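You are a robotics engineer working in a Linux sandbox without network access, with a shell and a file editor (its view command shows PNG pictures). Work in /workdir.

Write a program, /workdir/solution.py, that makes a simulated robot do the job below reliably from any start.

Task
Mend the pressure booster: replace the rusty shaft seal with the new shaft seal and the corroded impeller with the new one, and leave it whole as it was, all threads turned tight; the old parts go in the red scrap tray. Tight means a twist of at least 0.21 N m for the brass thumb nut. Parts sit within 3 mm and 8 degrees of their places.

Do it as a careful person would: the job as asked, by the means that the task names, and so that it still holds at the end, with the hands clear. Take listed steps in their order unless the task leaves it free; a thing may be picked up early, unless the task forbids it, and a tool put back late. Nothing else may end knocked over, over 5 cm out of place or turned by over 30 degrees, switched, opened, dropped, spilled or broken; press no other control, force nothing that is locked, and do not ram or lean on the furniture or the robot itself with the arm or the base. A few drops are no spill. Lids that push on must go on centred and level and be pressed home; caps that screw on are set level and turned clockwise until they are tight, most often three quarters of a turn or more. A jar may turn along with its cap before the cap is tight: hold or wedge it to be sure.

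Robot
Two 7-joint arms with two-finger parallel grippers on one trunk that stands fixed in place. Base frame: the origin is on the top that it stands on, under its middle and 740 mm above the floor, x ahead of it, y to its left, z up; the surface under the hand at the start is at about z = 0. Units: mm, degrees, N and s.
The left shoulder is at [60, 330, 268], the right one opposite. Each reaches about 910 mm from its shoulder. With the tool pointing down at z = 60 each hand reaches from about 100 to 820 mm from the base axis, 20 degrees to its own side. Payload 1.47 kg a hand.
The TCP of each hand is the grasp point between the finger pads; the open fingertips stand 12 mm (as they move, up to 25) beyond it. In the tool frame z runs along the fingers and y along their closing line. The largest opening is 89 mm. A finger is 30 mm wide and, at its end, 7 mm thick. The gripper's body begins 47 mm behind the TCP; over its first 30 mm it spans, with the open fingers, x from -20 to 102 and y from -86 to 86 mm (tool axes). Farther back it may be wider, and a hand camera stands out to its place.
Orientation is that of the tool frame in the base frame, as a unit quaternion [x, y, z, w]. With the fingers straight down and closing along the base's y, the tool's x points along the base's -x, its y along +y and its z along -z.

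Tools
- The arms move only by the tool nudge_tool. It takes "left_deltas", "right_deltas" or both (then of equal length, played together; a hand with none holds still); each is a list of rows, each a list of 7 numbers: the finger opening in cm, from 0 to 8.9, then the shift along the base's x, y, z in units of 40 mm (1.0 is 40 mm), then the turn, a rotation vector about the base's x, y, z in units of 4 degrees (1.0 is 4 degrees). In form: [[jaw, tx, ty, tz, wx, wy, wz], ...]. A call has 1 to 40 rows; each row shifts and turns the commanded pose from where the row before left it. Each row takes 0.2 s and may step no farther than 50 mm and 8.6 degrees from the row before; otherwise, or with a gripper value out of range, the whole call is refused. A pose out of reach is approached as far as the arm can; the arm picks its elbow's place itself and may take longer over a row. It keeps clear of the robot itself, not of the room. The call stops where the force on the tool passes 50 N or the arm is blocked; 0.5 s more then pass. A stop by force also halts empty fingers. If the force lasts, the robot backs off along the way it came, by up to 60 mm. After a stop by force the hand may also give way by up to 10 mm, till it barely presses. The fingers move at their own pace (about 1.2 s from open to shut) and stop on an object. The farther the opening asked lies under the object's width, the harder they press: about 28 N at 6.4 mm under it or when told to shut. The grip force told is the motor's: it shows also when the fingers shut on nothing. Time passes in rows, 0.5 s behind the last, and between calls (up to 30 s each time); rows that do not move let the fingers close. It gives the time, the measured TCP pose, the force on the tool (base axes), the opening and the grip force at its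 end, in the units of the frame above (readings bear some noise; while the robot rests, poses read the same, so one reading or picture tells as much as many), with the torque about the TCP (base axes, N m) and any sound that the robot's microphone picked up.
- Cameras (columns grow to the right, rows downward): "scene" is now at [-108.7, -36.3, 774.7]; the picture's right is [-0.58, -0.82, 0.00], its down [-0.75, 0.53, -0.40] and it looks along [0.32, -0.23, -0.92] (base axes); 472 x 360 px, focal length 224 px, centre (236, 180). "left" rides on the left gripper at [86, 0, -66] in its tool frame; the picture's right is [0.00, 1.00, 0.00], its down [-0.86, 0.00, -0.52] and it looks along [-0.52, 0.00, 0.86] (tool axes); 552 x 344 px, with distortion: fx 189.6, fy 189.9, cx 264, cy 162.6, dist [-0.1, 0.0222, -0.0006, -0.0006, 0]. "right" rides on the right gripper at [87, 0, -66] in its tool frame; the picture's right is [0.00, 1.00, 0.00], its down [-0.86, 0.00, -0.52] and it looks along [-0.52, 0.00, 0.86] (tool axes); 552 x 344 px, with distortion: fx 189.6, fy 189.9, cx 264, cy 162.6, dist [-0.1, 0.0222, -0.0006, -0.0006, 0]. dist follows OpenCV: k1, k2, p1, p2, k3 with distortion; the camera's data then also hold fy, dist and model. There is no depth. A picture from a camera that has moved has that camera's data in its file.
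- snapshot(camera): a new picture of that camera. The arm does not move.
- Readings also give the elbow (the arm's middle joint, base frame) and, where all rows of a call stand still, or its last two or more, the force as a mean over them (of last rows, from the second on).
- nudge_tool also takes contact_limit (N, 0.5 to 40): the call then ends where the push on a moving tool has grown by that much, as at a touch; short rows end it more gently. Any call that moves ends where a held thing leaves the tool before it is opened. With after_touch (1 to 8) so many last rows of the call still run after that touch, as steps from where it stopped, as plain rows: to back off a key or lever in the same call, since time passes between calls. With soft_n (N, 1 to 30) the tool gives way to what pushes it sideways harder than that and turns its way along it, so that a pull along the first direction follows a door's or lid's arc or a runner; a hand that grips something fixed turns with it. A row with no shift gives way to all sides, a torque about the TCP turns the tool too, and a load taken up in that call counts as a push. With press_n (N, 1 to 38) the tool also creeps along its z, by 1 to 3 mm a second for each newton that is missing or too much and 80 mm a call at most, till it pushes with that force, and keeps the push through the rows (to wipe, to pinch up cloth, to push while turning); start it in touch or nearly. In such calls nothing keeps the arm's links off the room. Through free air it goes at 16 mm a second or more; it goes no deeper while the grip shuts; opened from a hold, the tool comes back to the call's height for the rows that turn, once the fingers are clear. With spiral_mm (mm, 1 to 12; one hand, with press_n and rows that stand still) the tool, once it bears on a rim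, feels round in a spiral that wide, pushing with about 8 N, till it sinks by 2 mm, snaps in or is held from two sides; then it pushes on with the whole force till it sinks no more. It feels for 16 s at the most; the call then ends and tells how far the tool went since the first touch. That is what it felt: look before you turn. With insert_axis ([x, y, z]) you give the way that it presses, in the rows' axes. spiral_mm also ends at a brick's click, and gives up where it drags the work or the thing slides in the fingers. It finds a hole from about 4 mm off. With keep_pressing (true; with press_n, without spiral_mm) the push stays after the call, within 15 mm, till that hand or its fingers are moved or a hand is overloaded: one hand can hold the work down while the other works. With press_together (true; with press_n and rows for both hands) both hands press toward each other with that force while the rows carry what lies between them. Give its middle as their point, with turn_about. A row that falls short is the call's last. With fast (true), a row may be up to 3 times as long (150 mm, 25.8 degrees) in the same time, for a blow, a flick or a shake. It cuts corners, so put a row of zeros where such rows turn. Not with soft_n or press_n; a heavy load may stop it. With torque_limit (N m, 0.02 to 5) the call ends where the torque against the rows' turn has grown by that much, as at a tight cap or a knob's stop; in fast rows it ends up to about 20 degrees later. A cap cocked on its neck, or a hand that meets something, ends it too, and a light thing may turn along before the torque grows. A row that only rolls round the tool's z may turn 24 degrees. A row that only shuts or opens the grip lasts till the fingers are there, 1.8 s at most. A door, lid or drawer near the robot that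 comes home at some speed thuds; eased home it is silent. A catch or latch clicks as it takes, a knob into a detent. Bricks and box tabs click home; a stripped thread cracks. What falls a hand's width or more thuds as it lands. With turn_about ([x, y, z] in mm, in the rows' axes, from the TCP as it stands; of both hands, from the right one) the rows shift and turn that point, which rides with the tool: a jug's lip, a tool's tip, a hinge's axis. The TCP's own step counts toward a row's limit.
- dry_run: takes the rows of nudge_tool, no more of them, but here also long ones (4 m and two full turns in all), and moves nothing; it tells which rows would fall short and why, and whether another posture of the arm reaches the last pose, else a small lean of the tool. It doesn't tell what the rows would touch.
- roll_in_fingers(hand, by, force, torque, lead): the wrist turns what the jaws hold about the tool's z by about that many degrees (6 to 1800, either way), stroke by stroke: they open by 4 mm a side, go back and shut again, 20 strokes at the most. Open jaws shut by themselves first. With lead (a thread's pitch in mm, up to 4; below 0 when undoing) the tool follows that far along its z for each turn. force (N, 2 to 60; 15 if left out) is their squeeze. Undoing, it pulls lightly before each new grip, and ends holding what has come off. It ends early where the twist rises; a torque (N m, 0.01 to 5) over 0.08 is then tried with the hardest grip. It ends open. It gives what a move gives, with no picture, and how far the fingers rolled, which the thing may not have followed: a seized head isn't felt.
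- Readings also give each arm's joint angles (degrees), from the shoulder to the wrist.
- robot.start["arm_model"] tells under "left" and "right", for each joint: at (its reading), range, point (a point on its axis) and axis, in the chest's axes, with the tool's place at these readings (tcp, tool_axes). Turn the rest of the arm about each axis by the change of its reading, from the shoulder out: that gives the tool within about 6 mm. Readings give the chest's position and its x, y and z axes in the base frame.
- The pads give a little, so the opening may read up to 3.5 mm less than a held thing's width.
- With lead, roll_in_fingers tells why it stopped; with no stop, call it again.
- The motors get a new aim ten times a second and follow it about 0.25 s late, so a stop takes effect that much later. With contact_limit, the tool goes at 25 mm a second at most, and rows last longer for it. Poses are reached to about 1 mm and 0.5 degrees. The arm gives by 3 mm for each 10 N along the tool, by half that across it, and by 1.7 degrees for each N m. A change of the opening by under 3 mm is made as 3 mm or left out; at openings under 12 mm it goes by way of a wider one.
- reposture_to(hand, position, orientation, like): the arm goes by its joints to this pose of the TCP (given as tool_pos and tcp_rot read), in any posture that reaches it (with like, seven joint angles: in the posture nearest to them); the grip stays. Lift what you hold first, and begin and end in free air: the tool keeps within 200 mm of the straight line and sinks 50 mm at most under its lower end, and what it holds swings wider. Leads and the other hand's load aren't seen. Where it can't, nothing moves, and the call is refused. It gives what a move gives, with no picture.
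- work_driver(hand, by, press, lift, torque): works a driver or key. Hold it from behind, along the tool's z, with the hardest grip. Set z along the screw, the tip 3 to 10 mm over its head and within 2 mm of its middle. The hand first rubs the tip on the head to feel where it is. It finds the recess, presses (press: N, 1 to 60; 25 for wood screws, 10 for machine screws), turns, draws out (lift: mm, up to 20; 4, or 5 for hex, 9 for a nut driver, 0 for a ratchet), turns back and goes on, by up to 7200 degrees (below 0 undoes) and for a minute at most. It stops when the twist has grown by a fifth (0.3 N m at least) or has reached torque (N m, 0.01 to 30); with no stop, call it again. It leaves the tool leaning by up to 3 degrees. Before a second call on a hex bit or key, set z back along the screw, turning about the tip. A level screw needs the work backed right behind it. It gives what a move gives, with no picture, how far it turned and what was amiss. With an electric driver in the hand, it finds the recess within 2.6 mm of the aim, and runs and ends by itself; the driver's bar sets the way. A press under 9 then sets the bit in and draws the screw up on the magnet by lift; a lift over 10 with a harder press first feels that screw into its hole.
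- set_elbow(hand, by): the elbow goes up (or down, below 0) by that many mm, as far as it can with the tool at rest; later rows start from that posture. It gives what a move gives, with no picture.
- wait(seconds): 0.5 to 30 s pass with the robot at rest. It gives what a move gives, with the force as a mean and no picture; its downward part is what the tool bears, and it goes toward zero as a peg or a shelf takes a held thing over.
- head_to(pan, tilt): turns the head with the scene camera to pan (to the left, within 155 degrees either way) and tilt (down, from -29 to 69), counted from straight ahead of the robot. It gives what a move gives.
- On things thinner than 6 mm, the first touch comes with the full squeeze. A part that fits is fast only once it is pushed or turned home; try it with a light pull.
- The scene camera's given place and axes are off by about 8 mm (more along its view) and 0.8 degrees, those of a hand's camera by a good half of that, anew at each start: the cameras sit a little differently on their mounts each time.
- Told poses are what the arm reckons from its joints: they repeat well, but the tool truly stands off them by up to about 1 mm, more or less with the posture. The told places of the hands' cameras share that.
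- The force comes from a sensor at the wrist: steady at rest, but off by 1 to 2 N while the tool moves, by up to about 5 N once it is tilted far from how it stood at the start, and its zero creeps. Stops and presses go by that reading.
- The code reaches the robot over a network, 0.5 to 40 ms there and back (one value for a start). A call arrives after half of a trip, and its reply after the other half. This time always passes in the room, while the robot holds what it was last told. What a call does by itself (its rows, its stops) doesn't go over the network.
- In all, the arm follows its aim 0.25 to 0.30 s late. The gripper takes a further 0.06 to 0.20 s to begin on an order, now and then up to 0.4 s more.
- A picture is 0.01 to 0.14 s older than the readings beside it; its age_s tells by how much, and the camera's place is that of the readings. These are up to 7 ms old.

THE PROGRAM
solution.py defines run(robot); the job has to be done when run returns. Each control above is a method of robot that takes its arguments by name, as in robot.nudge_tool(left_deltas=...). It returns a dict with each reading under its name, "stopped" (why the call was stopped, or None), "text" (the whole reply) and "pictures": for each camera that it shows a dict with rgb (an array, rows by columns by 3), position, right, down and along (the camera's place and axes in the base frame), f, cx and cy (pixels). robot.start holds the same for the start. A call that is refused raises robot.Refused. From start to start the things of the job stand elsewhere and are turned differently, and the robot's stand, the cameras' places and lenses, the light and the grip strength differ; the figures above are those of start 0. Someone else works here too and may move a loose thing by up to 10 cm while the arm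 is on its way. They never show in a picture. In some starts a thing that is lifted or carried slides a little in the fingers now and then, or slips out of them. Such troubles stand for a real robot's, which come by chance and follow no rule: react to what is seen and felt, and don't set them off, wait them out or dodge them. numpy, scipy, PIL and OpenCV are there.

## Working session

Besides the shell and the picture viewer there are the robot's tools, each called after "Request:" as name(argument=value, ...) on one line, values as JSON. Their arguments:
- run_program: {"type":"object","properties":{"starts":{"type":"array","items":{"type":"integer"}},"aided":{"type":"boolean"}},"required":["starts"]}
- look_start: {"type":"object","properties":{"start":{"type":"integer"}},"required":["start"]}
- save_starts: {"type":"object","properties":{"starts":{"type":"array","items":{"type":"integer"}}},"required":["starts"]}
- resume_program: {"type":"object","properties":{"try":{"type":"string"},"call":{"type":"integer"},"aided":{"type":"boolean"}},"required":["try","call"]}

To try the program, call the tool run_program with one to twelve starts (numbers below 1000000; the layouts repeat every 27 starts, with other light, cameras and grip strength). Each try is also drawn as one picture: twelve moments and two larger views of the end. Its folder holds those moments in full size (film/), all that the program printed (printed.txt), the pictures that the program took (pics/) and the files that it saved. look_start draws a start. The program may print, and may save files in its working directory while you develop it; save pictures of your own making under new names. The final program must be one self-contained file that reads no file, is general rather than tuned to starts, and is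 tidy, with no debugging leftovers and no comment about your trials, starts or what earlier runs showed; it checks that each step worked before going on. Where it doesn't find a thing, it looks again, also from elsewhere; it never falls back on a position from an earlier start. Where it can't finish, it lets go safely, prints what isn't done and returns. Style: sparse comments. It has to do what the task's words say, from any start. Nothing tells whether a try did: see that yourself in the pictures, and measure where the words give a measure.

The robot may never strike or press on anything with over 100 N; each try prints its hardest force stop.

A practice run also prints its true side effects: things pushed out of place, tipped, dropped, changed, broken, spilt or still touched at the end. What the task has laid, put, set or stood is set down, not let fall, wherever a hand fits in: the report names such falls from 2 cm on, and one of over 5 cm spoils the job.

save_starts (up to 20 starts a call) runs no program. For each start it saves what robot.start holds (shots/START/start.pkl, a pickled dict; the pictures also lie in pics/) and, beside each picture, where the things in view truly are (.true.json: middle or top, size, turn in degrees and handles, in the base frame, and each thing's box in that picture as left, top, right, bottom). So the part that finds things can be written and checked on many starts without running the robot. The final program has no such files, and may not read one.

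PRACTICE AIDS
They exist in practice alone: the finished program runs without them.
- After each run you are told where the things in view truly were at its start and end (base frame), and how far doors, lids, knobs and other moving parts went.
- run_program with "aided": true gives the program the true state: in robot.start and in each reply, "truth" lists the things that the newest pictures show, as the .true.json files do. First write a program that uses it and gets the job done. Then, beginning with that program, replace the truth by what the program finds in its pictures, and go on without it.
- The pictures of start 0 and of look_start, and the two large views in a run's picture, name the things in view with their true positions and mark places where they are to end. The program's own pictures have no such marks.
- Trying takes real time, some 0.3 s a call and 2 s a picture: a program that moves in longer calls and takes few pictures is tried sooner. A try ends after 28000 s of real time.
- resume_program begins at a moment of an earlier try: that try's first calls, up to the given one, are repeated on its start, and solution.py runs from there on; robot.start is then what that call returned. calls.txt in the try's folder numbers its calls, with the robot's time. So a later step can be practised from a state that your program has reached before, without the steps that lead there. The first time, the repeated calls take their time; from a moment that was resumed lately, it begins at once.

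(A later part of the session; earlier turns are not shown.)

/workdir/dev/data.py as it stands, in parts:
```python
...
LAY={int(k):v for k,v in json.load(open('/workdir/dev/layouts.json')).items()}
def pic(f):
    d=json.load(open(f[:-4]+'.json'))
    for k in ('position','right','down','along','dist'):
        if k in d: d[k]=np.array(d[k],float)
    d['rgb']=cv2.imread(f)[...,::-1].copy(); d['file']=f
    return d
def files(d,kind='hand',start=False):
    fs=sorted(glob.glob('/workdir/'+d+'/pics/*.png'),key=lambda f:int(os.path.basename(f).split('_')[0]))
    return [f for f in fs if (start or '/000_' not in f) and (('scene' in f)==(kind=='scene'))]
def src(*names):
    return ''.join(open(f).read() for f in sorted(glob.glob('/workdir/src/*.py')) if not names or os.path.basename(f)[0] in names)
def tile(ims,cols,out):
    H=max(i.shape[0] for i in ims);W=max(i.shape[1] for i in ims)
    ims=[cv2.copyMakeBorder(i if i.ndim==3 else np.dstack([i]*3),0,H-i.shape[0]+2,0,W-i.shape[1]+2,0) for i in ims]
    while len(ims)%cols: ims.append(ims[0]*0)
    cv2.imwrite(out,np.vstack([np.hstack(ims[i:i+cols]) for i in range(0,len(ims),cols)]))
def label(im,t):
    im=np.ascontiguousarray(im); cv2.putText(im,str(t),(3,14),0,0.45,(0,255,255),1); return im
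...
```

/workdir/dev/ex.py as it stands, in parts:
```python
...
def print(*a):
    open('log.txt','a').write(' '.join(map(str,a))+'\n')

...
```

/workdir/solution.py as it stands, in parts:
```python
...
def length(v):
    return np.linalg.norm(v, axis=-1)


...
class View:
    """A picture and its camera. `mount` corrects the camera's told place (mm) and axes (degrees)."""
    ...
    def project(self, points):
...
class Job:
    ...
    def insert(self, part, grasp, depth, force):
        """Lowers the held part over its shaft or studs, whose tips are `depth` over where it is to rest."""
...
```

Request:
run_program(starts=[70930,75702,50629,81024,82029,83040,84014,85014,86020,87026,88015,89029])

```text
start 70930: the program ran to its end; ended at 915 s after 391 calls; force stops 0; side effects: none; picture: runs/063_start70930/film.png
truly, at the start (base frame, mm): new shaft seal middle [228.0, 27.0, 11.0], turned -150.0 degrees; new impeller middle [176.0, 145.0, 10.0], turned 157.0 degrees; booster casing middle [147.0, -120.0, 152.0], turned -90.0 degrees; brass thumb nut middle [210.0, -120.0, 172.0], turned -90.0 degrees; brass thumb nut middle [120.0, -65.0, 172.0], turned -90.0 degrees; brass thumb nut middle [120.0, -175.0, 172.0], turned -90.0 degrees; grey nozzle strip middle [378.0, -620.0, 8.0], turned -76.0 degrees; blue float middle [378.0, -340.0, 21.0], turned -79.0 degrees; booster leaflet middle [443.0, 161.0, 133.0], turned -93.0 degrees
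truly, at the end (base frame, mm): new shaft seal middle [148.0, -120.0, 128.0], turned -156.0 degrees; new impeller middle [148.0, -120.0, 149.0], turned 90.0 degrees; booster casing middle [147.0, -121.0, 152.0], turned -90.0 degrees; brass thumb nut middle [210.0, -120.0, 172.0], turned 160.0 degrees; brass thumb nut middle [120.0, -65.0, 172.0], turned -179.0 degrees; brass thumb nut middle [120.0, -175.0, 172.0], turned 171.0 degrees; rusty shaft seal middle [133.0, -464.0, 15.0], turned 70.0 degrees; corroded impeller middle [63.0, -501.0, 14.0], turned 120.0 degrees; pump scrap top [91.0, -483.0, 4.0], turned -61.0 degrees
The pressure booster is mended.

start 75702: the program ran to its end; ended at 932 s after 398 calls; force stops 0; side effects: none; picture: runs/063_start75702/film.png
truly, at the start (base frame, mm): new shaft seal middle [166.0, 42.0, 11.0], turned 34.0 degrees; new impeller middle [318.0, -207.0, 10.0], turned -174.0 degrees; booster casing middle [147.0, -120.0, 152.0], turned -90.0 degrees; brass thumb nut middle [210.0, -120.0, 172.0], turned -90.0 degrees; brass thumb nut middle [120.0, -65.0, 172.0], turned -90.0 degrees; brass thumb nut middle [120.0, -175.0, 172.0], turned -90.0 degrees; pump scrap top [177.0, -523.0, 4.0], turned -122.0 degrees; booster leaflet middle [435.0, 139.0, 133.0], turned -75.0 degrees; blue float middle [378.0, -340.0, 21.0], turned -79.0 degrees
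truly, at the end (base frame, mm): new shaft seal middle [148.0, -120.0, 128.0], turned -26.0 degrees; new impeller middle [148.0, -120.0, 149.0], turned -90.0 degrees; booster casing middle [147.0, -119.0, 152.0], turned -90.0 degrees; brass thumb nut middle [210.0, -120.0, 172.0], turned 161.0 degrees; brass thumb nut middle [120.0, -65.0, 172.0], turned 179.0 degrees; brass thumb nut middle [120.0, -175.0, 172.0], turned 169.0 degrees; rusty shaft seal middle [137.0, -497.0, 15.0], turned 130.0 degrees; corroded impeller middle [206.0, -543.0, 14.0], turned 120.0 degrees; pump scrap top [177.0, -523.0, 4.0], turned -122.0 degrees
The pressure booster is mended.

start 50629: the program ran to its end; ended at 946 s after 398 calls; force stops 0; side effects: none; picture: runs/063_start50629/film.png
truly, at the start (base frame, mm): new shaft seal middle [126.0, -145.0, 11.0], turned 91.0 degrees; new impeller middle [136.0, -61.0, 10.0], turned 30.0 degrees; booster casing middle [153.0, 120.0, 152.0], turned 90.0 degrees; brass thumb nut middle [90.0, 120.0, 172.0], turned 90.0 degrees; brass thumb nut middle [180.0, 65.0, 172.0], turned 90.0 degrees; brass thumb nut middle [180.0, 175.0, 172.0], turned 90.0 degrees; pump scrap top [241.0, 492.0, 4.0], turned 121.0 degrees; red scrap tray middle [241.0, 492.0, 14.0], turned 121.0 degrees
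truly, at the end (base frame, mm): booster casing middle [154.0, 119.0, 152.0], turned 90.0 degrees; brass thumb nut middle [90.0, 120.0, 172.0], turned -20.0 degrees; brass thumb nut middle [180.0, 65.0, 172.0], turned -6.0 degrees; brass thumb nut middle [180.0, 175.0, 172.0], turned -40.0 degrees; rusty shaft seal middle [198.0, 469.0, 15.0], turned -175.0 degrees; corroded impeller middle [269.0, 510.0, 14.0], turned -140.0 degrees; pump scrap top [241.0, 492.0, 4.0], turned 121.0 degrees
The pressure booster is mended.

start 81024: the program ran to its end; ended at 998 s after 419 calls; force stops 0; side effects: none; picture: runs/063_start81024/film.png
truly, at the start (base frame, mm): new shaft seal middle [113.0, -44.0, 11.0], turned 129.0 degrees; new impeller middle [271.0, -312.0, 10.0], turned -12.0 degrees; booster casing middle [153.0, -180.0, 152.0], turned 90.0 degrees; brass thumb nut middle [90.0, -180.0, 172.0], turned 90.0 degrees; brass thumb nut middle [180.0, -235.0, 172.0], turned 90.0 degrees; brass thumb nut middle [180.0, -125.0, 172.0], turned 90.0 degrees; pump scrap top [226.0, 178.0, 4.0], turned 74.0 degrees; red scrap tray middle [226.0, 178.0, 14.0], turned 74.0 degrees
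truly, at the end (base frame, mm): new shaft seal middle [152.0, -180.0, 128.0], turned 157.0 degrees; new impeller middle [152.0, -180.0, 149.0], turned 90.0 degrees; booster casing middle [153.0, -180.0, 152.0], turned 90.0 degrees; brass thumb nut middle [90.0, -180.0, 172.0], turned -169.0 degrees; brass thumb nut middle [180.0, -235.0, 172.0], turned 131.0 degrees; brass thumb nut middle [180.0, -125.0, 172.0], turned -18.0 degrees; rusty shaft seal middle [274.0, 163.0, 15.0], turned 15.0 degrees; corroded impeller middle [194.0, 185.0, 14.0], turned 80.0 degrees; pump scrap top [226.0, 178.0, 4.0], turned 74.0 degrees
The pressure booster is mended.

start 82029: the program ran to its end; ended at 1178 s after 477 calls; force stops 0; side effects: none; picture: runs/063_start82029/film.png
truly, at the start (base frame, mm): new shaft seal middle [259.0, -124.0, 11.0], turned -175.0 degrees; new impeller middle [103.0, -147.0, 10.0], turned 134.0 degrees; booster casing middle [103.0, 170.0, 152.0], turned 90.0 degrees; brass thumb nut middle [40.0, 170.0, 172.0], turned 90.0 degrees; brass thumb nut middle [130.0, 115.0, 172.0], turned 90.0 degrees; brass thumb nut middle [130.0, 225.0, 172.0], turned 90.0 degrees; pump scrap top [11.0, 494.0, 4.0], turned 88.0 degrees
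truly, at the end (base frame, mm): booster casing middle [103.0, 170.0, 152.0], turned 90.0 degrees; brass thumb nut middle [40.0, 170.0, 172.0], turned -35.0 degrees; brass thumb nut middle [130.0, 115.0, 172.0], turned -16.0 degrees; brass thumb nut middle [130.0, 225.0, 172.0], turned -149.0 degrees; rusty shaft seal middle [59.0, 499.0, 15.0], turned -60.0 degrees
While fitting the new impeller: the fingers did not get the new impeller.
The pressure booster is mended.

start 83040: the program ran to its end; ended at 976 s after 422 calls; force stops 0; side effects: none; picture: runs/063_start83040/film.png
truly, at the start (base frame, mm): new shaft seal middle [270.0, -75.0, 11.0], turned 172.0 degrees; new impeller middle [184.0, -273.0, 10.0], turned 67.0 degrees; booster casing middle [153.0, -80.0, 152.0], turned 90.0 degrees; brass thumb nut middle [90.0, -80.0, 172.0], turned 90.0 degrees; brass thumb nut middle [180.0, -135.0, 172.0], turned 90.0 degrees; brass thumb nut middle [180.0, -25.0, 172.0], turned 90.0 degrees; pump scrap top [144.0, 152.0, 4.0], turned 99.0 degrees
truly, at the end (base frame, mm): new shaft seal middle [152.0, -80.0, 128.0], turned -158.0 degrees; new impeller middle [152.0, -80.0, 149.0], turned 90.0 degrees; booster casing middle [153.0, -80.0, 152.0], turned 90.0 degrees; brass thumb nut middle [90.0, -80.0, 172.0], turned 12.0 degrees; brass thumb nut middle [180.0, -135.0, 172.0], turned -22.0 degrees; brass thumb nut middle [180.0, -25.0, 172.0], turned -10.0 degrees; rusty shaft seal middle [96.0, 143.0, 15.0], turned 24.0 degrees; corroded impeller middle [175.0, 159.0, 14.0], turned 80.0 degrees; pump scrap top [144.0, 152.0, 4.0], turned 99.0 degrees
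The pressure booster is mended.

start 84014: the program ran to its end; ended at 1131 s after 456 calls; force stops 0; side effects: none; picture: runs/063_start84014/film.png
truly, at the start (base frame, mm): new shaft seal middle [30.0, 189.0, 11.0], turned 41.0 degrees; new impeller middle [254.0, 325.0, 10.0], turned -59.0 degrees; booster casing middle [147.0, 180.0, 152.0], turned -90.0 degrees; brass thumb nut middle [210.0, 180.0, 172.0], turned -90.0 degrees; brass thumb nut middle [120.0, 235.0, 172.0], turned -90.0 degrees; brass thumb nut middle [120.0, 125.0, 172.0], turned -90.0 degrees; pump scrap top [218.0, -162.0, 4.0], turned -118.0 degrees; booster leaflet middle [451.0, 416.0, 133.0], turned -84.0 degrees; blue float middle [378.0, -40.0, 21.0], turned -79.0 degrees
truly, at the end (base frame, mm): booster casing middle [147.0, 180.0, 152.0], turned -90.0 degrees; brass thumb nut middle [210.0, 180.0, 172.0], turned 152.0 degrees; brass thumb nut middle [120.0, 235.0, 172.0], turned 94.0 degrees; brass thumb nut middle [120.0, 125.0, 172.0], turned 165.0 degrees; rusty shaft seal middle [174.0, -140.0, 15.0], turned -65.0 degrees; corroded impeller middle [245.0, -179.0, 14.0], turned -70.0 degrees; pump scrap top [218.0, -162.0, 4.0], turned -118.0 degrees; booster leaflet middle [451.0, 416.0, 133.0], turned -84.0 degrees
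While taking the casing off: the casing slipped out of the fingers.
The pressure booster is mended.

start 85014: the program ran to its end; ended at 1423 s after 575 calls; force stops 0; side effects: none; picture: runs/063_start85014/film.png
truly, at the start (base frame, mm): new shaft seal middle [198.0, 363.0, 11.0], turned 67.0 degrees; new impeller middle [293.0, 111.0, 10.0], turned -3.0 degrees; booster casing middle [147.0, 180.0, 152.0], turned -90.0 degrees; brass thumb nut middle [210.0, 180.0, 172.0], turned -90.0 degrees; brass thumb nut middle [120.0, 235.0, 172.0], turned -90.0 degrees; brass thumb nut middle [120.0, 125.0, 172.0], turned -90.0 degrees; pump scrap top [231.0, -182.0, 4.0], turned -77.0 degrees; booster leaflet middle [360.0, 529.0, 133.0], turned -88.0 degrees; blue float middle [378.0, -40.0, 21.0], turned -79.0 degrees
truly, at the end (base frame, mm): booster casing middle [147.0, 179.0, 152.0], turned -90.0 degrees; brass thumb nut middle [210.0, 180.0, 172.0], turned 153.0 degrees; brass thumb nut middle [120.0, 235.0, 172.0], turned 103.0 degrees; brass thumb nut middle [120.0, 125.0, 172.0], turned 163.0 degrees; rusty shaft seal middle [279.0, -168.0, 15.0], turned -25.0 degrees; corroded impeller middle [201.0, -190.0, 14.0], turned -80.0 degrees; pump scrap top [231.0, -182.0, 4.0], turned -77.0 degrees
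While fitting the new seal: the fingers did not get the new seal.
While fitting the new seal: there is no room for the hand at the new seal.
While fitting the new seal: there is no room for the hand at the new seal.
The pressure booster is mended.

start 86020: the program ran to its end; ended at 952 s after 405 calls; force stops 0; side effects: none; picture: runs/063_start86020/film.png
truly, at the start (base frame, mm): new shaft seal middle [110.0, 28.0, 11.0], turned -35.0 degrees; new impeller middle [3.0, 123.0, 10.0], turned 167.0 degrees; booster casing middle [147.0, -120.0, 152.0], turned -90.0 degrees; brass thumb nut middle [210.0, -120.0, 172.0], turned -90.0 degrees; brass thumb nut middle [120.0, -65.0, 172.0], turned -90.0 degrees; brass thumb nut middle [120.0, -175.0, 172.0], turned -90.0 degrees; booster leaflet middle [393.0, 152.0, 133.0], turned -85.0 degrees; blue nozzle strip middle [478.0, -200.0, 8.0], turned -92.0 degrees; grey nozzle strip middle [378.0, -620.0, 8.0], turned -76.0 degrees; blue float middle [378.0, -340.0, 21.0], turned -79.0 degrees
truly, at the end (base frame, mm): booster casing middle [147.0, -120.0, 152.0], turned -90.0 degrees; brass thumb nut middle [210.0, -120.0, 172.0], turned 164.0 degrees; brass thumb nut middle [120.0, -65.0, 172.0], turned 179.0 degrees; brass thumb nut middle [120.0, -175.0, 172.0], turned 157.0 degrees; rusty shaft seal middle [90.0, -477.0, 15.0], turned 99.0 degrees; corroded impeller middle [169.0, -494.0, 14.0], turned 120.0 degrees; pump scrap top [137.0, -476.0, 4.0], turned -97.0 degrees
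The pressure booster is mended.

start 87026: the program ran to its end; ended at 1183 s after 486 calls; force stops 0; side effects: none; picture: runs/063_start87026/film.png
truly, at the start (base frame, mm): new shaft seal middle [78.0, 22.0, 11.0], turned 13.0 degrees; new impeller middle [274.0, 341.0, 10.0], turned -9.0 degrees; booster casing middle [147.0, 180.0, 152.0], turned -90.0 degrees; brass thumb nut middle [210.0, 180.0, 172.0], turned -90.0 degrees; brass thumb nut middle [120.0, 235.0, 172.0], turned -90.0 degrees; brass thumb nut middle [120.0, 125.0, 172.0], turned -90.0 degrees; pump scrap top [208.0, -179.0, 4.0], turned -93.0 degrees; booster leaflet middle [466.0, 413.0, 133.0], turned -89.0 degrees; blue float middle [378.0, -40.0, 21.0], turned -79.0 degrees
truly, at the end (base frame, mm): booster casing middle [147.0, 180.0, 152.0], turned -90.0 degrees; brass thumb nut middle [210.0, 180.0, 172.0], turned 153.0 degrees; brass thumb nut middle [120.0, 235.0, 172.0], turned -133.0 degrees; brass thumb nut middle [120.0, 125.0, 172.0], turned 161.0 degrees; rusty shaft seal middle [258.0, -181.0, 15.0], turned -35.0 degrees; corroded impeller middle [175.0, -180.0, 14.0], turned -10.0 degrees; pump scrap top [208.0, -179.0, 4.0], turned -93.0 degrees; booster leaflet middle [466.0, 413.0, 133.0], turned -89.0 degrees
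While fitting the new seal: the new seal is not where it was.
The pressure booster is mended.

start 88015: the program ran to its end; ended at 1057 s after 431 calls; force stops 0; side effects: none; picture: runs/063_start88015/film.png
truly, at the start (base frame, mm): new shaft seal middle [91.0, 49.0, 11.0], turned -37.0 degrees; new impeller middle [206.0, -58.0, 10.0], turned 106.0 degrees; booster casing middle [97.0, -170.0, 152.0], turned -90.0 degrees; brass thumb nut middle [160.0, -170.0, 172.0], turned -90.0 degrees; brass thumb nut middle [70.0, -115.0, 172.0], turned -90.0 degrees; brass thumb nut middle [70.0, -225.0, 172.0], turned -90.0 degrees; pump scrap top [27.0, -545.0, 4.0], turned -70.0 degrees; booster leaflet middle [427.0, 70.0, 133.0], turned -95.0 degrees; blue float middle [328.0, -390.0, 21.0], turned -79.0 degrees; blue nozzle strip middle [428.0, -250.0, 8.0], turned -92.0 degrees
truly, at the end (base frame, mm): booster casing middle [97.0, -170.0, 152.0], turned -90.0 degrees; brass thumb nut middle [160.0, -170.0, 172.0], turned 164.0 degrees; brass thumb nut middle [70.0, -115.0, 172.0], turned 147.0 degrees; brass thumb nut middle [70.0, -225.0, 172.0], turned 71.0 degrees; rusty shaft seal middle [75.0, -526.0, 15.0], turned 10.0 degrees; corroded impeller middle [0.0, -563.0, 14.0], turned 80.0 degrees; pump scrap top [27.0, -545.0, 4.0], turned -70.0 degrees
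The pressure booster is mended.

start 89029: the program ran to its end; ended at 1060 s after 443 calls; force stops 0; side effects: none; picture: runs/063_start89029/film.png
truly, at the start (base frame, mm): new shaft seal middle [78.0, 28.0, 11.0], turned 104.0 degrees; new impeller middle [185.0, 225.0, 10.0], turned 136.0 degrees; booster casing middle [147.0, -120.0, 152.0], turned -90.0 degrees; brass thumb nut middle [210.0, -120.0, 172.0], turned -90.0 degrees; brass thumb nut middle [120.0, -65.0, 172.0], turned -90.0 degrees; brass thumb nut middle [120.0, -175.0, 172.0], turned -90.0 degrees; blue float middle [378.0, -340.0, 21.0], turned -79.0 degrees; booster leaflet middle [415.0, 142.0, 133.0], turned -79.0 degrees; grey nozzle strip middle [378.0, -620.0, 8.0], turned -76.0 degrees
truly, at the end (base frame, mm): new shaft seal middle [148.0, -120.0, 128.0], turned 170.0 degrees; new impeller middle [148.0, -120.0, 149.0], turned -90.0 degrees; booster casing middle [146.0, -121.0, 152.0], turned -90.0 degrees; brass thumb nut middle [210.0, -120.0, 172.0], turned 163.0 degrees; brass thumb nut middle [120.0, -65.0, 172.0], turned -178.0 degrees; brass thumb nut middle [120.0, -175.0, 172.0], turned 173.0 degrees; rusty shaft seal middle [106.0, -510.0, 15.0], turned 132.0 degrees; corroded impeller middle [23.0, -525.0, 14.0], turned 80.0 degrees; pump scrap top [58.0, -512.0, 4.0], turned -90.0 degrees
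While putting the casing back: the casing slipped out of the fingers.
The pressure booster is mended.
```

```bash
cd /workdir; python3 - <<'E'
import sys; sys.path.insert(0,'dev')
from data import *
exec(src())
ims=[]
def crop(f,c,size,t):
    p=View(pic(f)).project(np.array(c,float))
    return label(cv2.resize(cv2.getRectSubPix(cv2.imread(f),(size,size),tuple(map(float,p))),(200,200),interpolation=cv2.INTER_CUBIC),t)
for s in (70930,75702,50629,81024,82029,83040,84014,85014,86020,87026,88015,89029):
    d=f'runs/063_start{s}'; F=files(d); c=np.array([*LAY[s%27]['pump'][:2],150.])
    over=[]
    for f in F[10:]:
        p=json.load(open(f[:-4]+'.json')); a,dn=np.array(p['along']),np.array(p['down'])
        tcp=p['position']-86*(-0.86*dn-0.52*a)+66*(-0.52*dn+0.86*a)
        if length((tcp-c)[:2])<12 and tcp[2]<310: over.append((f,tcp[2]))
    low=[f for f,z in over if z<260]
    ims.append(crop(low[-1],c+[0,0,25],190,f'{s}'))
d='runs/063_start82029'; c=np.array([11,494,10.])
T=[f for f in files(d)[10:] if length((pic(f)['position']-c)[:2])<220 and pic(f)['position'][2]>400]
ims+=[crop(f,c,160,'82029 tray '+f.split('/')[-1][:3]) for f in T[:4]]
tile(ims,6,'v/a.png')
E
md5sum solution.py; wc -l solution.py; grep -nE "open\(|truth|import os|pickle|imwrite|sleep" solution.py; grep -c "print(" solution.py
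```

```text
db75ced4d1dffaf2b5cba492768e850a  solution.py
1492 solution.py
3
```

View /workdir/v/a.png

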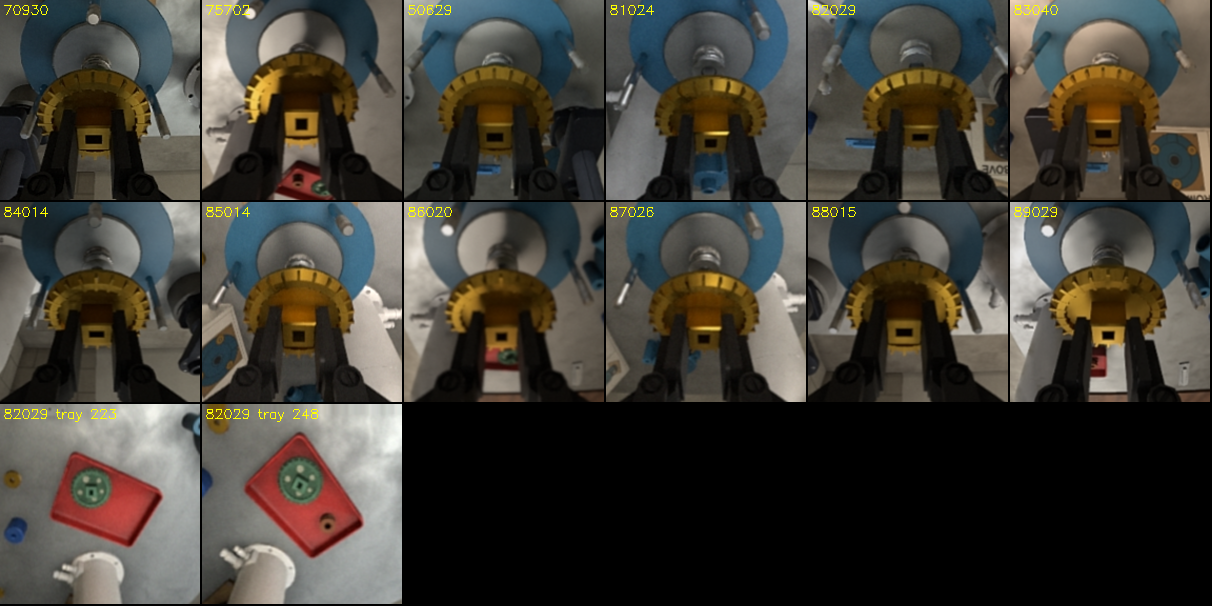

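View /workdir/runs/063_start85014/film.png

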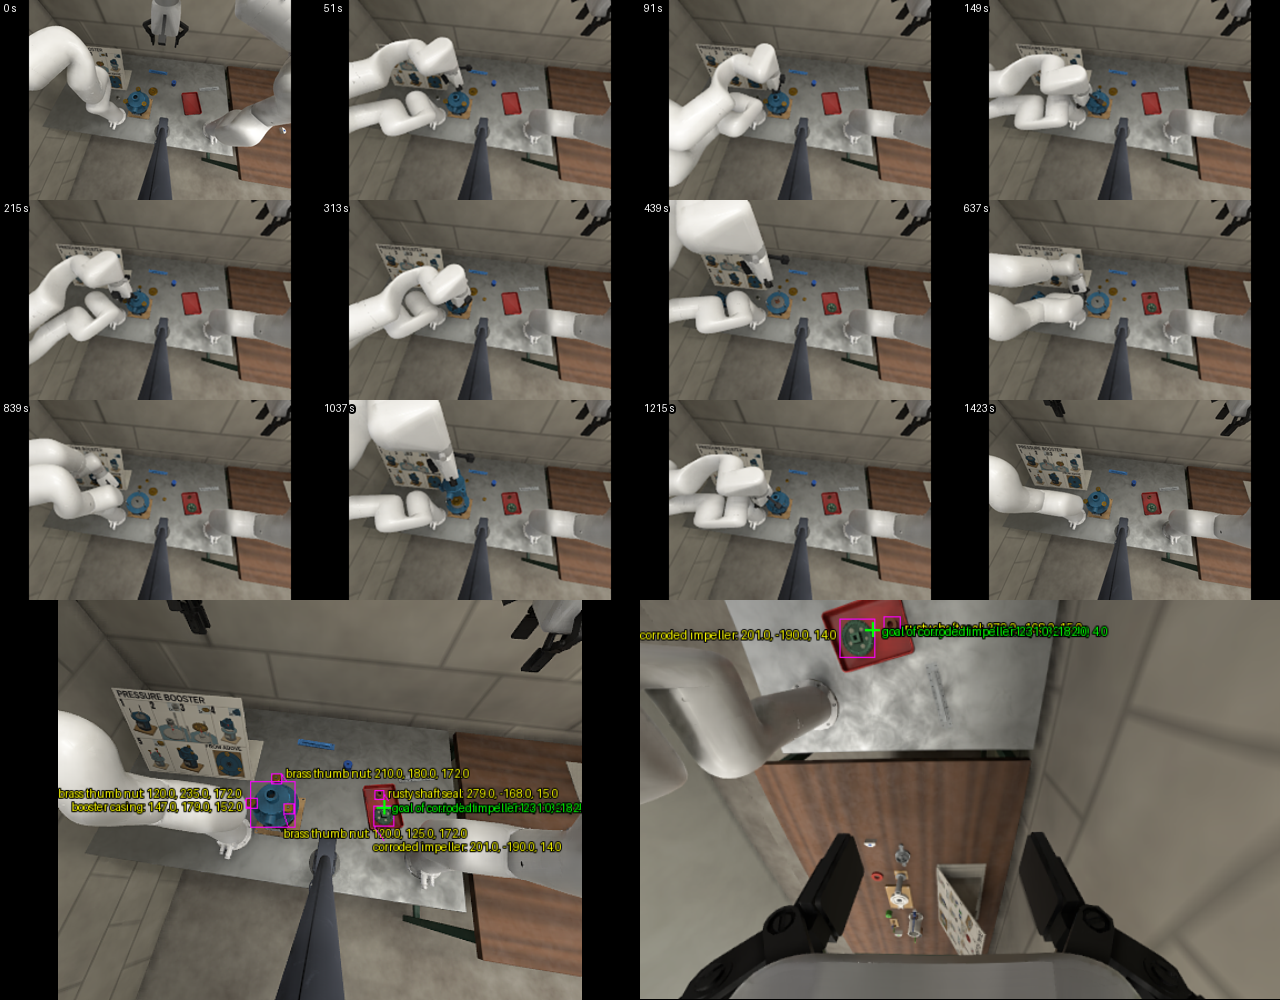

